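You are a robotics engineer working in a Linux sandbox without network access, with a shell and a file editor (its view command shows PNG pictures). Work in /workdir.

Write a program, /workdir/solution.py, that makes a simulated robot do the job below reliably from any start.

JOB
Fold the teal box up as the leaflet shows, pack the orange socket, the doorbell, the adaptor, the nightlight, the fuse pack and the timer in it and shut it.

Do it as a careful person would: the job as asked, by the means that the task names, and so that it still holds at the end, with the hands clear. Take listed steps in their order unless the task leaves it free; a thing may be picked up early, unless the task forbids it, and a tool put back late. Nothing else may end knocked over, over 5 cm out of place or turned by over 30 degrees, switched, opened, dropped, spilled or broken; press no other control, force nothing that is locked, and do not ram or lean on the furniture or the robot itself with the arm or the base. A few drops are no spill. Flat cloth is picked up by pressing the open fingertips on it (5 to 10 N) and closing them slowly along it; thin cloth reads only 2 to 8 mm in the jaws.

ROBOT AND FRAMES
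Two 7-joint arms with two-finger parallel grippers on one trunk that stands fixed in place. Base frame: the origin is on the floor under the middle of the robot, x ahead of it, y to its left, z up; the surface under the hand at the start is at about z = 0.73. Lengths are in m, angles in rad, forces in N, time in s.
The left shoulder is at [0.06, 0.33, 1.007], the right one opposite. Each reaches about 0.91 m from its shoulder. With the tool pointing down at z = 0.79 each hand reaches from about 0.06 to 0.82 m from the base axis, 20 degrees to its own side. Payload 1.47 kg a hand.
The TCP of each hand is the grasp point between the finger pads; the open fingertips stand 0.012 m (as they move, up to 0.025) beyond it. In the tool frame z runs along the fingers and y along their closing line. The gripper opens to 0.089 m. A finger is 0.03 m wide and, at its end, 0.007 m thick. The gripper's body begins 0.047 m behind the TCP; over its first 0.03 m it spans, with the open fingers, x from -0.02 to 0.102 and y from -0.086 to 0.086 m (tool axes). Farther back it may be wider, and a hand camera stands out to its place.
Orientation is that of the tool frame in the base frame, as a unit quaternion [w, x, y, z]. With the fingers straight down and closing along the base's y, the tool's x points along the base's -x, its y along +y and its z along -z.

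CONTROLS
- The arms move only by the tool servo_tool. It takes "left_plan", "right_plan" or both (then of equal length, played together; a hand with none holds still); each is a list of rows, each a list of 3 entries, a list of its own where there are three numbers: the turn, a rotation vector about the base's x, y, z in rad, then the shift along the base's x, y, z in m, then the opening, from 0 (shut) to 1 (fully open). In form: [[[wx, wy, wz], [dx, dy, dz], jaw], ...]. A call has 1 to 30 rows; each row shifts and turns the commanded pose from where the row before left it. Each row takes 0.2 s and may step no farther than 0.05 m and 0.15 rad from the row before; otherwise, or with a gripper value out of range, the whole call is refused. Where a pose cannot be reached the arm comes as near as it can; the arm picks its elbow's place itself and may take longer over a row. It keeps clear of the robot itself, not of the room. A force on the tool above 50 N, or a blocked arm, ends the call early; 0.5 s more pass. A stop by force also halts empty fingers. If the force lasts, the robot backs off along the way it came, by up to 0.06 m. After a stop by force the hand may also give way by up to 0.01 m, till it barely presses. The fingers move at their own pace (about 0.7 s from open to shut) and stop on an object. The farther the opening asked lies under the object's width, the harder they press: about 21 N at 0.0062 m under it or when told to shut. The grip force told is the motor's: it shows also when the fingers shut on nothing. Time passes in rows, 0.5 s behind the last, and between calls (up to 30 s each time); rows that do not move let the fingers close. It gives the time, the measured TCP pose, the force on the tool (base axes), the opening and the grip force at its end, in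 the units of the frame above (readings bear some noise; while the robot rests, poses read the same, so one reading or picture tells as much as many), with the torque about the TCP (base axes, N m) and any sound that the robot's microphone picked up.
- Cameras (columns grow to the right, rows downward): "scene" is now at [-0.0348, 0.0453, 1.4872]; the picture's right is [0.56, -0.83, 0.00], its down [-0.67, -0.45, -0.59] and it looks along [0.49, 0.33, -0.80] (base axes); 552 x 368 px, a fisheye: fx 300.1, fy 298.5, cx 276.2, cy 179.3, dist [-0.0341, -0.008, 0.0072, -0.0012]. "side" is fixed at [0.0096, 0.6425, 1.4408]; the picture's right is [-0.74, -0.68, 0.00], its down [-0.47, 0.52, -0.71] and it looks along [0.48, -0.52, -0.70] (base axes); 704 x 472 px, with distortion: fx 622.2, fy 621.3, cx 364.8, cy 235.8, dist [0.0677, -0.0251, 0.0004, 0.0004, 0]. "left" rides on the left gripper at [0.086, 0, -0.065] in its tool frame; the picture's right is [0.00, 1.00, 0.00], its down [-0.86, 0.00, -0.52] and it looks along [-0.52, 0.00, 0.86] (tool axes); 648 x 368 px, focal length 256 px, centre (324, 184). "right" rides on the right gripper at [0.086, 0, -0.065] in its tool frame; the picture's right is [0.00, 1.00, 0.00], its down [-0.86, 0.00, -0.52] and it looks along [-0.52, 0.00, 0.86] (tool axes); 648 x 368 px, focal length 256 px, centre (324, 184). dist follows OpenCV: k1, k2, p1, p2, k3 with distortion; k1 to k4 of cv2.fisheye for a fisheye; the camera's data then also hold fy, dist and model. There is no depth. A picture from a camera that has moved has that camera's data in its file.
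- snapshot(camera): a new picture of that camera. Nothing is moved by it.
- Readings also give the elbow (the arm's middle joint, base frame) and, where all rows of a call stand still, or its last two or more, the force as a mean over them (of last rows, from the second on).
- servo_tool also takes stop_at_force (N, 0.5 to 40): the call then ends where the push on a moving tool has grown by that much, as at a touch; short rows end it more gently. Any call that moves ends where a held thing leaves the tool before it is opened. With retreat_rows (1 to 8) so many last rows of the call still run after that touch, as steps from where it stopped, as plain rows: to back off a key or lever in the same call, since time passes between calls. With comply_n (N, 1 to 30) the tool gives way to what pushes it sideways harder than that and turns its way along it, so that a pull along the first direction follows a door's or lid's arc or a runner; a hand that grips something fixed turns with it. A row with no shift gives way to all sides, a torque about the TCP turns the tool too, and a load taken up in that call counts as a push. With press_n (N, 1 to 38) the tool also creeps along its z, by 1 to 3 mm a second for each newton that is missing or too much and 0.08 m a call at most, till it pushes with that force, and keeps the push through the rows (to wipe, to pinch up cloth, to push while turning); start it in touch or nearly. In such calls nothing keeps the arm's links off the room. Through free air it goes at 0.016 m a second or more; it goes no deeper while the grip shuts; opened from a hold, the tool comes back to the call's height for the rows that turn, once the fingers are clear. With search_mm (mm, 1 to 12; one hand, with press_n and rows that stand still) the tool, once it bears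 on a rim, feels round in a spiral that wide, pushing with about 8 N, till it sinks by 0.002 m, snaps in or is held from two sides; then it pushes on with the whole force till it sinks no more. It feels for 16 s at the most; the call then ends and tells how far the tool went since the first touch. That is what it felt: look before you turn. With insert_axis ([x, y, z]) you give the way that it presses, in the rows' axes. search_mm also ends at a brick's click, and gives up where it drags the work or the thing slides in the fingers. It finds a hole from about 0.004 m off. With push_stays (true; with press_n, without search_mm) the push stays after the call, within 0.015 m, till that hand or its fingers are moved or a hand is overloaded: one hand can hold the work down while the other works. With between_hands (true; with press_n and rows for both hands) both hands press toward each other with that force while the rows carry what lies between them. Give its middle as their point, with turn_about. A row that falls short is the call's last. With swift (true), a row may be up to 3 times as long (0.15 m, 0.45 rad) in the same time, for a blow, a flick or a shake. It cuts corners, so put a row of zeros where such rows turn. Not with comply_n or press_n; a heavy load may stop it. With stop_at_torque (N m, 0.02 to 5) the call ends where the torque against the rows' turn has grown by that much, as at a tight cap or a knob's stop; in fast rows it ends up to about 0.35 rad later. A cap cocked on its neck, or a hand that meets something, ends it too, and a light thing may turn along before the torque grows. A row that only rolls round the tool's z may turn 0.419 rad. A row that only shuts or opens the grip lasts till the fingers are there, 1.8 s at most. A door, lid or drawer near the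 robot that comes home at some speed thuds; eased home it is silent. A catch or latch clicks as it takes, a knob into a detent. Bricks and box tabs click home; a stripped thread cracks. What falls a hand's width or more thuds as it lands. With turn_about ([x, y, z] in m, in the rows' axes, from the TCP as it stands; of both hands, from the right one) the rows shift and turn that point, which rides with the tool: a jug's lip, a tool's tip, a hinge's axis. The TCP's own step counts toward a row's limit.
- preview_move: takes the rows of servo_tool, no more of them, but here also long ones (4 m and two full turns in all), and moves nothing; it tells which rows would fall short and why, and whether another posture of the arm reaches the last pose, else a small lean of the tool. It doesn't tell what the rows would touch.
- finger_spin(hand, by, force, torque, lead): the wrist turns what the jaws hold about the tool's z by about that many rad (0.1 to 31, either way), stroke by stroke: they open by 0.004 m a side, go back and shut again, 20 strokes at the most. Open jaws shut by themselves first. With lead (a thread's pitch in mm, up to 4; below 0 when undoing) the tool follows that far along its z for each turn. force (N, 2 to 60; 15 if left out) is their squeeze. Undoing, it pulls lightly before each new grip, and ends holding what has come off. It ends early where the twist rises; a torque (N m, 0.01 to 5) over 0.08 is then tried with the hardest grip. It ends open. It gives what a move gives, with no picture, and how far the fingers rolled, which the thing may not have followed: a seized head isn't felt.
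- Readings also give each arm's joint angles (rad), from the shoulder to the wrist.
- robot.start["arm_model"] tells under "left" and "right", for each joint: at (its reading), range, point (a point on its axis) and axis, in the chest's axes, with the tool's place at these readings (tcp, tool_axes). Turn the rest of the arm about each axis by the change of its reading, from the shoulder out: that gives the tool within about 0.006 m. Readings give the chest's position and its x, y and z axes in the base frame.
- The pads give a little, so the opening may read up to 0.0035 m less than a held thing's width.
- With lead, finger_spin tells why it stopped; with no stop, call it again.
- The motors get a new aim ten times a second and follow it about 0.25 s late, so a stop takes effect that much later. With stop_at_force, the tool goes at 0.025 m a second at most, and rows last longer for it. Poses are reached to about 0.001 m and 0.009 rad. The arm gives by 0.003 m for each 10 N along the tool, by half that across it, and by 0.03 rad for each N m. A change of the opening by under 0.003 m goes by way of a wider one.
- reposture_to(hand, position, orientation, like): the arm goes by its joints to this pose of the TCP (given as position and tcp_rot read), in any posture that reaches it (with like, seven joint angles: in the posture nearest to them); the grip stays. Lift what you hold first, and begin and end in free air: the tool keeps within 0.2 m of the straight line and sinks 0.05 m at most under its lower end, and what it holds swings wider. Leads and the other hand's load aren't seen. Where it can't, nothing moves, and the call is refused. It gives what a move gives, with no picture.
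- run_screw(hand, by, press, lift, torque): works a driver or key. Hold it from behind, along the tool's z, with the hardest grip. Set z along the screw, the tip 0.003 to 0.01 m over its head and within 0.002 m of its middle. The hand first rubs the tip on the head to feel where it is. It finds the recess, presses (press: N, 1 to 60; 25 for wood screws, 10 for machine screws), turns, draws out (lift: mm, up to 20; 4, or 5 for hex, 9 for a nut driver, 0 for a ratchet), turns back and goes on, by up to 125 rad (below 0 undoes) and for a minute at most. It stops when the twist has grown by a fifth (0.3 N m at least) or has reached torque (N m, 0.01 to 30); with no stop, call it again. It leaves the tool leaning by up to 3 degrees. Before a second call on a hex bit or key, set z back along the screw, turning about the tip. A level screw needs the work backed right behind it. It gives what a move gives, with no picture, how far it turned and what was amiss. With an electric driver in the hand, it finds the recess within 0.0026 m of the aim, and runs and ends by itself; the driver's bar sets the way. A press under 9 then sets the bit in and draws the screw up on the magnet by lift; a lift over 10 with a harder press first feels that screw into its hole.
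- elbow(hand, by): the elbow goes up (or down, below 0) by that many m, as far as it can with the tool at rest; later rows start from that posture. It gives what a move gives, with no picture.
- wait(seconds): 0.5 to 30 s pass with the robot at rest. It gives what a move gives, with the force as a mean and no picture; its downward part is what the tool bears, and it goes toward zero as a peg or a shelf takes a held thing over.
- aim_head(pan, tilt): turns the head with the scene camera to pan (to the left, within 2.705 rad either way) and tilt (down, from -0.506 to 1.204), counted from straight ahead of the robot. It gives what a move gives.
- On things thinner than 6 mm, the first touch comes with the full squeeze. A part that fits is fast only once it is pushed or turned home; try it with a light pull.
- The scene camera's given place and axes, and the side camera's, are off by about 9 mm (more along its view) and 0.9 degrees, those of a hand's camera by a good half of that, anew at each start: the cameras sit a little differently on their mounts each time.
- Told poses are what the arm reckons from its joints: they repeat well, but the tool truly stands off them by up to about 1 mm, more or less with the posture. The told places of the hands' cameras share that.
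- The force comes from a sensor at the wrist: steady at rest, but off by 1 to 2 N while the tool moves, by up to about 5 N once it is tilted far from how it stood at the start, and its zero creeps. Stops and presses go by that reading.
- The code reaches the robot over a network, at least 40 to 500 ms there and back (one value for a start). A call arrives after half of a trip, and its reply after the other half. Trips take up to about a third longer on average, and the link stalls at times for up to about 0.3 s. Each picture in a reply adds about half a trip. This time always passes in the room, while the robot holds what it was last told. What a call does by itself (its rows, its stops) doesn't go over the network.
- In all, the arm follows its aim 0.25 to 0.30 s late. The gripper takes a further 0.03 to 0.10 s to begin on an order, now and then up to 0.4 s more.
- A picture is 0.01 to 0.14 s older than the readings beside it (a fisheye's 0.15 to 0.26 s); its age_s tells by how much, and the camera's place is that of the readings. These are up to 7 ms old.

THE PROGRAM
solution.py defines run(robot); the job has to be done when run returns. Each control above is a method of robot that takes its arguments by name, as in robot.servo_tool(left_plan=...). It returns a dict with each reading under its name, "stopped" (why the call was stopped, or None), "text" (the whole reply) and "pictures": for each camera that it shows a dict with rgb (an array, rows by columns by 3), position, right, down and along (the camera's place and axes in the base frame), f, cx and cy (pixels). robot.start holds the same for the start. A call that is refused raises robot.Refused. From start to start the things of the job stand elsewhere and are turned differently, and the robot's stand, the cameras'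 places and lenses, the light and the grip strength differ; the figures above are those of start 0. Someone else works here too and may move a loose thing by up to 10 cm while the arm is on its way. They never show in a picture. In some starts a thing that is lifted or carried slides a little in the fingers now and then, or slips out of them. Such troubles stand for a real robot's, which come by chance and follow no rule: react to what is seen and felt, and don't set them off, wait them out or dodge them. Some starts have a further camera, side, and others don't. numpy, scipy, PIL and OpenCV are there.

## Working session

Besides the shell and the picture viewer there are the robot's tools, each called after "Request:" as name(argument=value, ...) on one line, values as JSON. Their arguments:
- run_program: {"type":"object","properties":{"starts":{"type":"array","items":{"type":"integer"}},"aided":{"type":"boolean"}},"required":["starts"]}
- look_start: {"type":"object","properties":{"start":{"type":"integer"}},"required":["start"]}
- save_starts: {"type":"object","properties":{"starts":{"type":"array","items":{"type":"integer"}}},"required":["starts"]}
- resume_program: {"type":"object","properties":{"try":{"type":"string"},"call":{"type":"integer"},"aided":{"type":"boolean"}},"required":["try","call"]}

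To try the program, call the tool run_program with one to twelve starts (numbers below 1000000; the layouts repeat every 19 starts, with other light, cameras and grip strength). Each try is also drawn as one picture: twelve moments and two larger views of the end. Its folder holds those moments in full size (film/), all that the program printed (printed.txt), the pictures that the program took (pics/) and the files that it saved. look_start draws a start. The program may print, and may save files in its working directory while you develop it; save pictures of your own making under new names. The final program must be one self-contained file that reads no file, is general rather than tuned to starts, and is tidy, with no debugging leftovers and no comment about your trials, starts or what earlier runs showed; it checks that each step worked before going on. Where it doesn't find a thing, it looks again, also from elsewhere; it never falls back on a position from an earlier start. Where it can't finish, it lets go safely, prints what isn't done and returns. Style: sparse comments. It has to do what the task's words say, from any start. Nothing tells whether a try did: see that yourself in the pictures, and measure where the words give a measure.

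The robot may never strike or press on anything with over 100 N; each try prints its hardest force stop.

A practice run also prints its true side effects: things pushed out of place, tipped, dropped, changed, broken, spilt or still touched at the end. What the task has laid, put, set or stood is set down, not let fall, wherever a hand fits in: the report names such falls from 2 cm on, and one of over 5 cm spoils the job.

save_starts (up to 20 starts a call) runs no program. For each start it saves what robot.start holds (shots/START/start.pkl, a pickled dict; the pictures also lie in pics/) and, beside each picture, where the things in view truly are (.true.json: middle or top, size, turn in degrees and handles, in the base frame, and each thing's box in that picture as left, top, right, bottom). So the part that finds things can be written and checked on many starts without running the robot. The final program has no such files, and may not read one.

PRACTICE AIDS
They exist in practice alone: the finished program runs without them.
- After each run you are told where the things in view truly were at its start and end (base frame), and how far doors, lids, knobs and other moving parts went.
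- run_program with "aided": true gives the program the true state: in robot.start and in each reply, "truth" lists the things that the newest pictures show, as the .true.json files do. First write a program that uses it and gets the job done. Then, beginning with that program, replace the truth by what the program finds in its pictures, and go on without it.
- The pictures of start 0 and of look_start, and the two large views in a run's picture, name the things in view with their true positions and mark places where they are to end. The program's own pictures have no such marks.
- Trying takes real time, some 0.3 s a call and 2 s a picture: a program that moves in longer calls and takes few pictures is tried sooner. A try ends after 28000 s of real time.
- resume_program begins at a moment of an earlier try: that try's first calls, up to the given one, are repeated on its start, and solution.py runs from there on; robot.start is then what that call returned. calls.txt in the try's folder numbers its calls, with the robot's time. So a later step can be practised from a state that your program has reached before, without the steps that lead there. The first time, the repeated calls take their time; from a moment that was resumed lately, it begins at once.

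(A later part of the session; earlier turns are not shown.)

View /workdir/tmp/a.png

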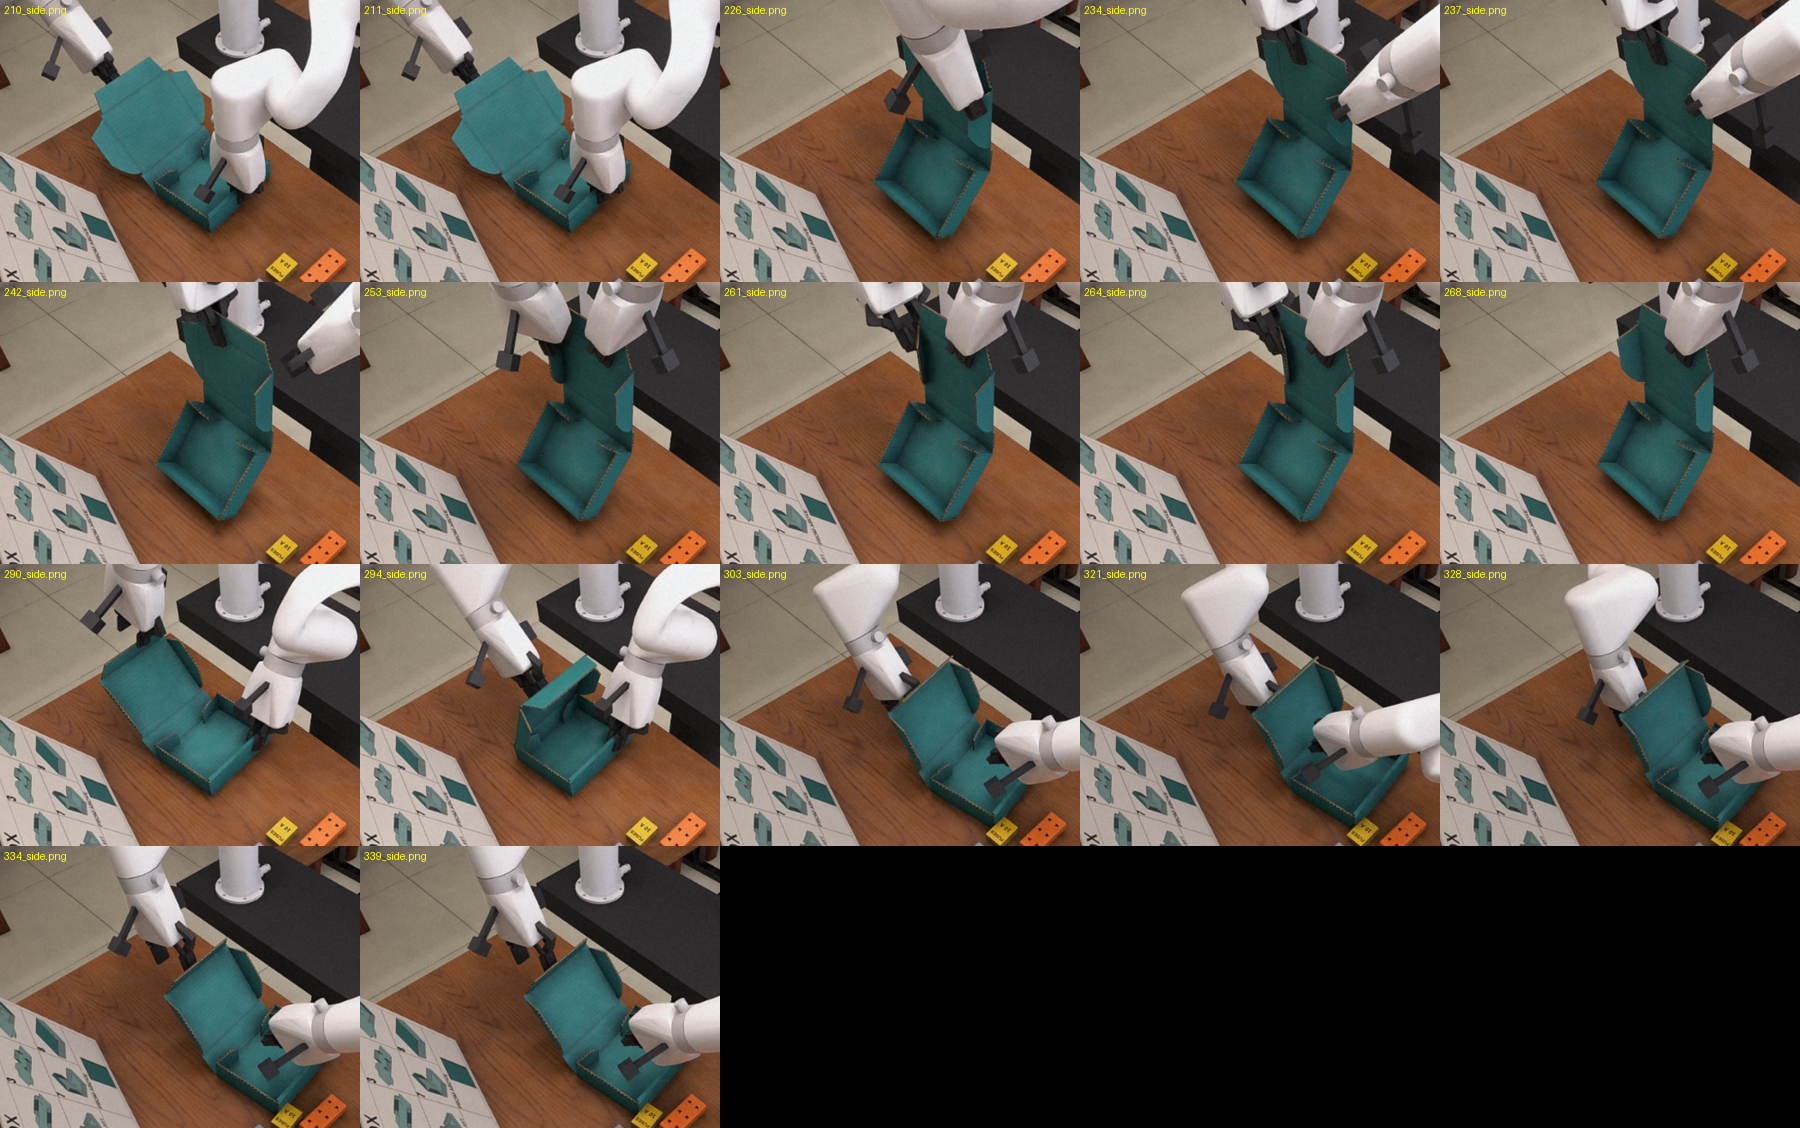

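```bash
cd /workdir; ls dev runs; cat dev/core.py
```

```text
dev:
L
cam.py
core.py
dbg.py
e1.py
e2.py
lib0.py
lid.py
mk
s1.py
show.py

runs:
002_start0
003_start9
004_start9
005_start9
006_start9
007_start9
008_start9
009_start9
010_start9
011_start9
012_start9
013_start9
014_start9
015_start9
016_start9
017_start9
018_start9
019_start9
020_start9
021_start9
022_start9
023_start9
024_start9
025_start9
026_start9
027_start9
028_start9
029_start9
030_start9
031_start9
032_start9
import re
import time
from collections import namedtuple

import cv2
import numpy as np
from scipy.optimize import least_squares
from scipy.spatial.transform import Rotation

HANDS = ('left', 'right')
SIDE = {'left': 1, 'right': -1}
FULL_GAP = 88.8
TABLE = 0.73

Pose = namedtuple('Pose', 'p axes gap')


class Failed(Exception):
    pass


def sin(a):
    return np.sin(np.radians(a))


def cos(a):
    return np.cos(np.radians(a))


def turn(x=0., y=0., z=0.):
    return Rotation.from_rotvec(np.radians([x, y, z])).as_matrix()


def aim(az, lean_x=0., lean_y=0.):
    """Axes of a hand that points down, its camera at azimuth az, its wrist leaning along x and y."""
    return turn(-lean_y, lean_x) @ turn(z=az) @ np.diag([1., -1., -1.])


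def tip_depth(gap):
    """How far the fingertips stand beyond the TCP, in mm."""
    return np.sqrt(55 ** 2 - (gap / 2 - 8.9) ** 2) - 30


class Frame:
    """A frame whose own coordinates are in mm."""

    def __init__(self, origin, axes):
        self.origin, self.axes = np.array(origin, float), axes

    @classmethod
    def on_table(cls, x, y, yaw):
        return cls((x, y, TABLE), turn(z=yaw))

    @property
    def yaw(self):
        return np.degrees(np.arctan2(self.axes[1, 0], self.axes[0, 0]))

    def point(self, p):
        return self.origin + np.asarray(p, float) @ self.axes.T / 1000

    def local(self, p):
        return (np.asarray(p) - self.origin) @ self.axes * 1000

    def sub(self, p, axes=np.eye(3)):
        return Frame(self.point(p), self.axes @ axes)

    def swung(self, p, axes):
        """This frame, turned about its point p."""
        return self.sub(p, axes).sub(-np.asarray(p, float))

    def pose(self, p, axes, gap=0., at=(0, 0, 0), grip=False):
        """The pose that has the point `at` of the hand, counted from the middle of its fingertips, at p."""
        axes = self.axes @ axes
        off = np.array([at[0], at[1], at[2] + tip_depth(gap)]) / 1000
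        return Pose(self.point(p) - axes @ off, axes, 0. if grip else gap)


def angles_of(hand, pose):
    """Inverse of aim, with the azimuth on the turn that the wrist can reach."""
    up = -pose.axes[:, 2]
    flat = np.hypot(up[0], up[1])
    lean = up[:2] / max(flat, 1e-9) * np.degrees(np.arctan2(flat, up[2]))
    x = turn(-lean[1], lean[0]).T @ pose.axes[:, 0]
    arm = pose.p + 0.247 * up - (0.06, 0.33 * SIDE[hand], 0)
    middle = np.degrees(np.arctan2(arm[1], arm[0]))
    az = (np.degrees(np.arctan2(x[1], x[0])) - middle + 180) % 360 - 180 + middle
    return np.array([az, *lean])


class Arms:
    def __init__(self, robot):
        self.robot, self.state, self.heard, self.at = robot, robot.start, '', {}
        for hand in HANDS:
            self.at[hand] = self.measured(hand)

    def measured(self, hand):
        w, x, y, z = self.state[hand + '_tcp_rot']
        gap = self.at[hand].gap if hand in self.at else min(self.gap(hand), FULL_GAP)
        return Pose(np.array(self.state[hand + '_position']), Rotation.from_quat([x, y, z, w]).as_matrix(), gap)

    def gap(self, hand):
        return self.state[hand + '_finger_gap'] * 1000

    def force(self, hand):
        return np.array(self.state[hand + '_ft_force'])

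    def shifted(self, hand, by=(0, 0, 0), gap=None):
        now = self.at[hand]
        return Pose(now.p + np.asarray(by) / 1000, now.axes, now.gap if gap is None else gap)

    def spread(self, ways, step):
        """The poses of each row. Ways of equal length keep in step."""
        legs = {}
        for hand, way in ways.items():
            ends = [self.at[hand]] + way
            turns = [angles_of(hand, pose) for pose in ends]
            legs[hand] = [(a.p, b.p, s, t, b.gap) for a, b, s, t in zip(ends, ends[1:], turns, turns[1:])]
        counts = {hand: [int(np.ceil(max(1, np.linalg.norm(q - p) * 1000 / step,
                                         (abs(t[0] - s[0]) + np.linalg.norm((t - s)[1:])) / 8.1) - 1e-6))
                         for p, q, s, t, _ in leg] for hand, leg in legs.items()}
        if len({len(c) for c in counts.values()}) == 1:
            counts = dict.fromkeys(counts, np.max(list(counts.values()), axis=0))
        return {hand: [Pose(p + (q - p) * k / n, aim(*(s + (t - s) * k / n)), gap)
                       for (p, q, s, t, gap), n in zip(leg, counts[hand]) for k in range(1, n + 1)]
                for hand, leg in legs.items()}

    def rows(self, hand, poses):
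        return [[Rotation.from_matrix(b.axes @ a.axes.T).as_rotvec().tolist(), (b.p - a.p).tolist(),
                 float(np.clip(b.gap / FULL_GAP, 0, 1))] for a, b in zip([self.at[hand]] + poses, poses)]

    def move(self, step=40., rest=1, **options):
        """Follows the ways given as left= and right=. Tells whether a touch ended the move."""
        ways = {hand: options.pop(hand) for hand in HANDS if hand in options}
        ways = {hand: [way] if isinstance(way, Pose) else list(way) for hand, way in ways.items()}
        todo = self.spread(ways, step)
        length = max(map(len, todo.values())) + rest
        todo = {hand: poses + poses[-1:] * (length - len(poses)) for hand, poses in todo.items()}
        self.heard, hitches = '', 0
        while any(todo.values()):
            self.state = self.robot.servo_tool(
                **{hand + '_plan': self.rows(hand, poses[:30]) for hand, poses in todo.items()}, **options)
            text, stopped = self.state['text'], self.state['stopped']
            self.heard += ' '.join(re.findall(r'heard: (.*)', text))
            row = re.search(r'stopped in row (\d+)', text)
            done = int(row.group(1)) if stopped and row else 30
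            for hand, poses in todo.items():
                self.at[hand] = poses[:done][-1]
                if stopped or hand + ' hand out of reach' in text:
                    self.at[hand] = self.measured(hand)
            if stopped and 'held thing' in text and hitches < 12:
                hitches += 1
                todo = self.spread({hand: poses[max(done - 2, 0):] or poses[-1:] for hand, poses in todo.items()}, 48)
                length = max(map(len, todo.values()))
                todo = {hand: poses + poses[-1:] * (length - len(poses)) for hand, poses in todo.items()}
                continue
            if stopped and 'stop_at_force' in options and 'as much as was asked' in text:
                return True
            if stopped:
                raise Failed('a move was stopped: ' + str(stopped))
            for hand, poses in todo.items():
                if np.linalg.norm(self.at[hand].p - poses[:30][-1].p) > 0.004:
                    raise Failed(f'the {hand} hand cannot reach its place')
            todo = {hand: poses[30:] for hand, poses in todo.items()}
        return False

    def jaws(self, rest=2, **gaps):
        self.move(rest=rest, **{hand: self.shifted(hand, gap=gap) for hand, gap in gaps.items()})

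    def wait(self, seconds):
        self.state = self.robot.wait(seconds=seconds)
```

```bash
cd /workdir; cat dev/dbg.py dev/lid.py dev/e1.py dev/mk dev/L dev/show.py dev/cam.py
```

```text
# ---- development aids
np.set_printoptions(precision=4, suppress=True, linewidth=200)
def log(*a):
    with open('log.txt','a') as f: print(*a,file=f)
class Dbg(Arms):
    def __init__(s,robot):
        super().__init__(robot); s.truth={}; s.take(robot.start); s.F=Frame((0,0,TABLE),np.eye(3))
        for h in HANDS:
            if s.state[h+'_gripper_force']>10: s.at[h]=s.at[h]._replace(gap=0.)
    def take(s,r):
        d={t['name']:t for t in r.get('truth',[])}; s.truth.update(d); return d
    def box(s):
        b=s.truth['teal box']; s.F=Frame.on_table(*b['centre'][:2],b['yaw']%360-180); return s.F
    def move(s,tag='',**k):
        hands=[h for h in HANDS if h in k]
        try: return super().move(**k)
        finally: s.rep(tag,hands)
    def rep(s,tag,hands=HANDS):
        st=s.state; t=f"[{st['time_s']:.1f}] {tag}"
        for h in hands:
            p=s.F.local(st[h+'_position'])
            t+=f" |{h[0]} {p.round(1)} e{(p-s.F.local(s.at[h].p)).round(1)} F{(s.force(h)@s.F.axes).round(1)} gap {s.gap(h):.1f}"
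        for l in st['text'].split('\n'):
            if 'out of reach' in l or not l.startswith(('left','right','time','chest','head','truth')): t+=' || '+('touch' if 'as much as was asked' in l else l[:170])
        log(t)
    def look(s,*cams):
        seen={}
        for c in cams or ('side',):
            try: seen.update(s.take(s.robot.snapshot(camera=c)))
            except s.robot.Refused: pass
        b=s.truth.get('teal box')
        if b: log('    ',b['centre'],b['yaw'],b['tilt'],' '.join(f"{''.join(w[0] for w in n.split()[2:])}={t['now']}" for n,t in sorted(seen.items()) if 'now' in t and abs(t['now'])>0.5))

def rise(e):
    return np.array([0, -cos(e), sin(e)])


def lid_frame(box, back, lid):
    """Origin in the lid's hinge, x along it, y out of the lid's inner face, z toward the flap."""
    return box.sub((0, -74, 1.5) + 49 * rise(back), turn(x=90 - lid))


def flap_frame(lid, angle):
    return lid.sub((0, 0, 138), turn(x=-angle))


def carried(grip_frame, grip, frame):
    """The pose that brings a held thing from grip_frame to frame."""
    axes = frame.axes @ grip_frame.axes.T
    return Pose(frame.point(grip_frame.local(grip.p)), axes @ grip.axes, grip.gap)


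def on_lid(lid, su, u, s, n, gap, lean=20, **how):
    """The jaws astride the lid from above, the wrist leaning toward the wing on side su."""
    return lid.pose((su * u, n, s), aim(90 - 90 * su, lean * su), gap, **how)


def lid_grip(lid, su, gap=3, up=0, **how):
    return on_lid(lid, su, 25 + up * 0.364, 123 + up, 0, gap, **how)


def front_grip(box, gap=9, up=0, **how):
    return box.pose((-40 - up * 0.577, 71.5, 24 + up), aim(0, -30), gap, **how)


def take_front(a, box):
    a.move(left=[front_grip(box, 40, 110), front_grip(box, 40, 45)])
    a.move(left=[front_grip(box, 40), front_grip(box, 20), front_grip(box, grip=True)], step=20, rest=3, tag='front')


def leave_front(a, box):
    a.move(left=[front_grip(box, 36)] * 4 + [front_grip(box, 36, 45)], step=20, rest=0)


def fold_wing(a, lid, hand, su, gap=21, hold=15):
    def held(angle, gap, up=0, **how):
        wing = lid.swung((87 * su, 0, 0), turn(z=su * angle))
        return on_lid(wing, su, 87 + 25 + up * 0.364, 96 + up, 0, gap, **how)

    def fork(u, n, behind, up=0):
        return on_lid(lid, su, u + 13, 96 + up, (n - behind) / 2, n + behind, 38)

    def push(angle):
        return fork(87 + 32 * cos(angle), 32 * sin(angle) + 1.5, 6)
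    a.move(**{hand: [held(0, 36, 100), held(0, 36)]}, step=25, tag='astride')
    a.move(**{hand: [held(0, 20), held(0, 3, grip=True)]}, rest=3, tag='pinch')
    a.move(**{hand: [held(t, 3, grip=True) for t in range(7, 113, 7)]}, rest=2, tag='112'); a.look('side', hand)
    a.move(**{hand: [held(t, 3, grip=True) for t in range(106, 57, -6)]}, tag='60')
    a.move(**{hand: [held(58, 16)] * 3 + [held(58, 16, 55), fork(135, 25, 9, 55)]}, tag='out'); a.look(hand)
    a.move(**{hand: fork(128, 25, 9)}, tag='beside')
    a.move(**{hand: [fork(100, 26, 8)] + [push(t) for t in (90, 105, 120, 132, 142)]}, step=8, rest=2, tag='142'); a.look('side', hand)
    a.move(**{hand: [fork(54, gap - 2, 2), fork(49, gap - 2, 2)]}, step=8, rest=3, tag='max'); a.look('side', hand)
    a.wait(hold)
    a.move(**{hand: [push(t) for t in (142, 132, 120, 105, 90)] + [fork(112, 27, 9), fork(130, 27, 9, 100)]}, step=15, tag='back'); a.look('side', hand)


def take_lid(a, lid, hand, su, gap=40):
    a.move(**{hand: [lid_grip(lid, su, gap, 100), lid_grip(lid, su, gap, 70)]}, tag='over lid')
    a.move(**{hand: lid_grip(lid, su, gap)}, step=20)
    a.move(**{hand: [lid_grip(lid, su, g) for g in np.arange(gap - 12, 8, -12)] + [lid_grip(lid, su, grip=True)]}, rest=4, tag='shut')


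def leave_lid(a, lid, hand, su):
    a.move(**{hand: [lid_grip(lid, su, 20), lid_grip(lid, su, 40)]}, rest=2, tag='open')
    a.move(**{hand: lid_grip(lid, su, 40, 100)})


def fold_wings(a, box, x):
    rest = lid_frame(box, 44, 51)
    take_lid(a, rest, 'right', 1, 70)
    grip = a.at['right']
    leave_front(a, box)
    a.move(left=box.pose((-60, 250, 250), aim(0)), tag='away')
    way = [lid_frame(box.sub((0, 0, t * 0.7)).swung((0, 76, 0), turn(x=-t)), 44, 51) for t in (0, 5, 13, 26, 39)]
    start = way[-1].origin
    way += [Frame(start + k * ((x, 0, start[2]) - start), turn(z=box.yaw * (1 - k) - 90 * k)) for k in (.25, .5, .75, 1)]
    a.move(right=[carried(rest, grip, f) for f in way], tag='carry')
    a.F = lid = way[-1]
    fold_wing(a, lid, 'left', -1)
    take_lid(a, lid, 'left', -1)
    leave_lid(a, lid, 'right', 1)
    fold_wing(a, lid, 'right', 1)
    take_lid(a, lid, 'right', 1)
    leave_lid(a, lid, 'left', -1)
    a.F = box
    a.move(left=box.pose((-60, 250, 300), aim(0)))
    a.move(right=[carried(rest, grip, f) for f in way[::-1]], tag='carry back')
    take_front(a, box)
    leave_lid(a, rest, 'right', 1)


def fold_flap(a, box, most=115):
    def held(angle, gap=3, r=10, **how):
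        k = angle / most
        return flap_frame(lid_frame(box, 44 - 11 * k, 51 - 5 * k), angle).pose((0, 0, r), aim(0), gap, **how)
    a.move(right=[held(0, 60, 70), held(0, 60)], step=20)
    a.move(right=[held(0, g) for g in (45, 30, 15)] + [held(0, grip=True)], rest=3, tag='pinch')
    a.move(right=[held(t, grip=True) for t in np.linspace(0, most, 20)], rest=5, tag='roll'); a.look('right')
    a.move(right=[held(t, grip=True) for t in np.linspace(most, 60, 10)])
    a.move(right=[held(60, 40)] * 4 + [held(60, 40, 70)], step=20); a.look('right', 'side')


def shut_lid(a, box):
    def push(e, gap, lean=-40):
        lid = lid_frame(box, np.interp(e, [30, 105], [25, 90]), e)
        return box.pose(box.local(lid.point((0, -1.5, 70))), aim(0, 0, lean), gap,
                        at=(0, -gap / 2 - 3.5 - 3.5 * np.tanh((180 + lean - e) / 10), 0))

    def brace(open_by):
        top, foot = box.local(lid_frame(box, 88, 180 - open_by).point((0, -1.5, 70))), np.array([0, -77, 28])
        d = top - foot
        return box.pose((top + foot) / 2, aim(0, 0, -np.degrees(np.arctan2(d[2], d[1]))), np.linalg.norm(d))

    def tuck(open_by, angle):
        flap = flap_frame(lid_frame(box, 86, 180 - open_by), angle)
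        return box.pose(box.local(flap.point((0, -1.5, 20))), aim(0, 0, 45), at=(0, 7, 0))
    a.move(right=[box.pose((0, -300, 200), aim(0, 0, -40), 30), box.pose((0, -290, 70), aim(0, 0, -40), 30)], tag='behind')
    a.move(right=[push(e, 30) for e in range(30, 111, 8)], step=15, tag='110'); a.look('right', 'side')
    leave_front(a, box)
    a.move(left=[box.pose((-50, 130, 110), aim(0, 0, 20)), box.pose((0, 150, 100), aim(0, 0, 45))]); a.look('right', 'left')
    a.move(right=[push(e, np.interp(e, [110, 140], [30, 87]), np.interp(e, [110, 150], [-40, -34])) for e in range(113, 152, 3)], tag='150'); a.look('right', 'left', 'side')
    a.move(right=[brace(24)], step=5, tag='brace'); a.look('right', 'left')
    a.move(left=[tuck(24, 20), tuck(24, 50)], step=15, tag='50'); a.look('left')
    for t in (80, 100, 120):
        a.move(left=[tuck(24, t - 10), tuck(24, t)], step=4, tag=f'f{t}'); a.look('left', 'right')
    a.move(left=[tuck(t, 120) for t in range(22, 12, -2)], right=[brace(t + 1) for t in range(22, 12, -2)], tag='in'); a.look('left', 'right', 'side')
    a.move(left=[a.shifted('left', box.axes @ (0, 25, 4)), a.shifted('left', box.axes @ (0, 80, 30))], step=6, tag='off'); a.look('left', 'right')
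    a.move(right=[brace(t) for t in (12, 9, 6, 4, 2, 0, -2)], rest=2, tag='home'); a.look('left', 'right', 'side')
    a.wait(20)
    a.move(right=[a.shifted('right', box.axes @ (0, -12, 20)), a.shifted('right', box.axes @ (0, -40, 100))], step=10, tag='clear'); a.look('left', 'right', 'side')
    a.wait(30); a.look('left', 'right', 'side')
def run(robot):
    a=Dbg(robot); a.look('side'); box=a.box()
    a.move(left=[a.shifted('left',gap=40)]*3+[a.shifted('left',(0,0,60),40)],right=box.pose((0,-300,170),aim(0,0,-40)))
    take_front(a,box)
    fold_wings(a,box,0.38)
    fold_flap(a,box)
    shut_lid(a,box)
#!/bin/bash
cd /workdir; cat dev/core.py dev/dbg.py "$@" > solution.py; python3 -m py_compile solution.py
#!/bin/bash
d=$(ls -d /workdir/runs/* | tail -1); cat $d/log.txt | cut -c1-${1:-220} | sed 's/  */ /g; s/\[ /[/g'; tail -5 $d/printed.txt; date
"show.py RUN [names or -N] : montage of a run's pictures into tmp/a.png"
import sys,glob,os,numpy as np
from PIL import Image,ImageDraw
a=sys.argv[1:]
d=sorted(glob.glob('/workdir/runs/*'))[-1] if a[0]=='last' else sorted(glob.glob('/workdir/runs/%s*'%a[0]))[0]
fs=sorted(glob.glob(d+'/pics/*.png'))
cols=3; W=648; crop=None; sel=[]
for x in a[1:]:
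    if x.startswith('c='): cols=int(x[2:])
    elif x.startswith('w='): W=int(x[2:])
    elif x.startswith('crop='): crop=tuple(map(int,x[5:].split(',')))
    elif x.startswith('-'): sel+=fs[int(x):]
    else: sel+=[f for f in fs if x in os.path.basename(f) and (x.startswith('000') or not os.path.basename(f).startswith('000'))]
ims=[]
for f in sel:
    im=Image.open(f).convert('RGB')
    if crop: im=im.crop(crop)
    im=im.resize((W,int(im.height*W/im.width)),Image.LANCZOS)
    ImageDraw.Draw(im).text((4,4),os.path.basename(f),fill=(255,255,0)); ims.append(im)
h=max(i.height for i in ims); cols=min(cols,len(ims))
o=Image.new('RGB',(W*cols,h*-(-len(ims)//cols)))
for k,im in enumerate(ims): o.paste(im,(k%cols*W,k//cols*h))
o.save('/workdir/tmp/a.png'); print(d,len(ims),o.size)
import numpy as np, cv2
def project(c,P):
    Q=np.asarray(P)-np.asarray(c['position'])
    z=Q@np.asarray(c['along']); x=Q@np.asarray(c['right']); y=Q@np.asarray(c['down'])
    d=c.get('dist'); fy=c.get('fy',c['f'])
    if d is not None and len(d)==4:
        r=np.hypot(x,y)+1e-12; t=np.arctan2(r,z); t2=t*t
        s=t*(1+t2*(d[0]+t2*(d[1]+t2*(d[2]+t2*d[3]))))/r; x,y=x*s,y*s
    else:
        z=np.where(z>1e-3,z,1e-3); x,y=x/z,y/z
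        if d is not None:
            r2=np.minimum(x*x+y*y,1.0); k=1+r2*(d[0]+r2*(d[1]+r2*d[4]))
            x,y=x*k+2*d[2]*x*y+d[3]*(r2+2*x*x),y*k+d[2]*(r2+2*y*y)+2*d[3]*x*y
    return np.stack([c['f']*x+c['cx']-.5,fy*y+c['cy']-.5],-1)
```

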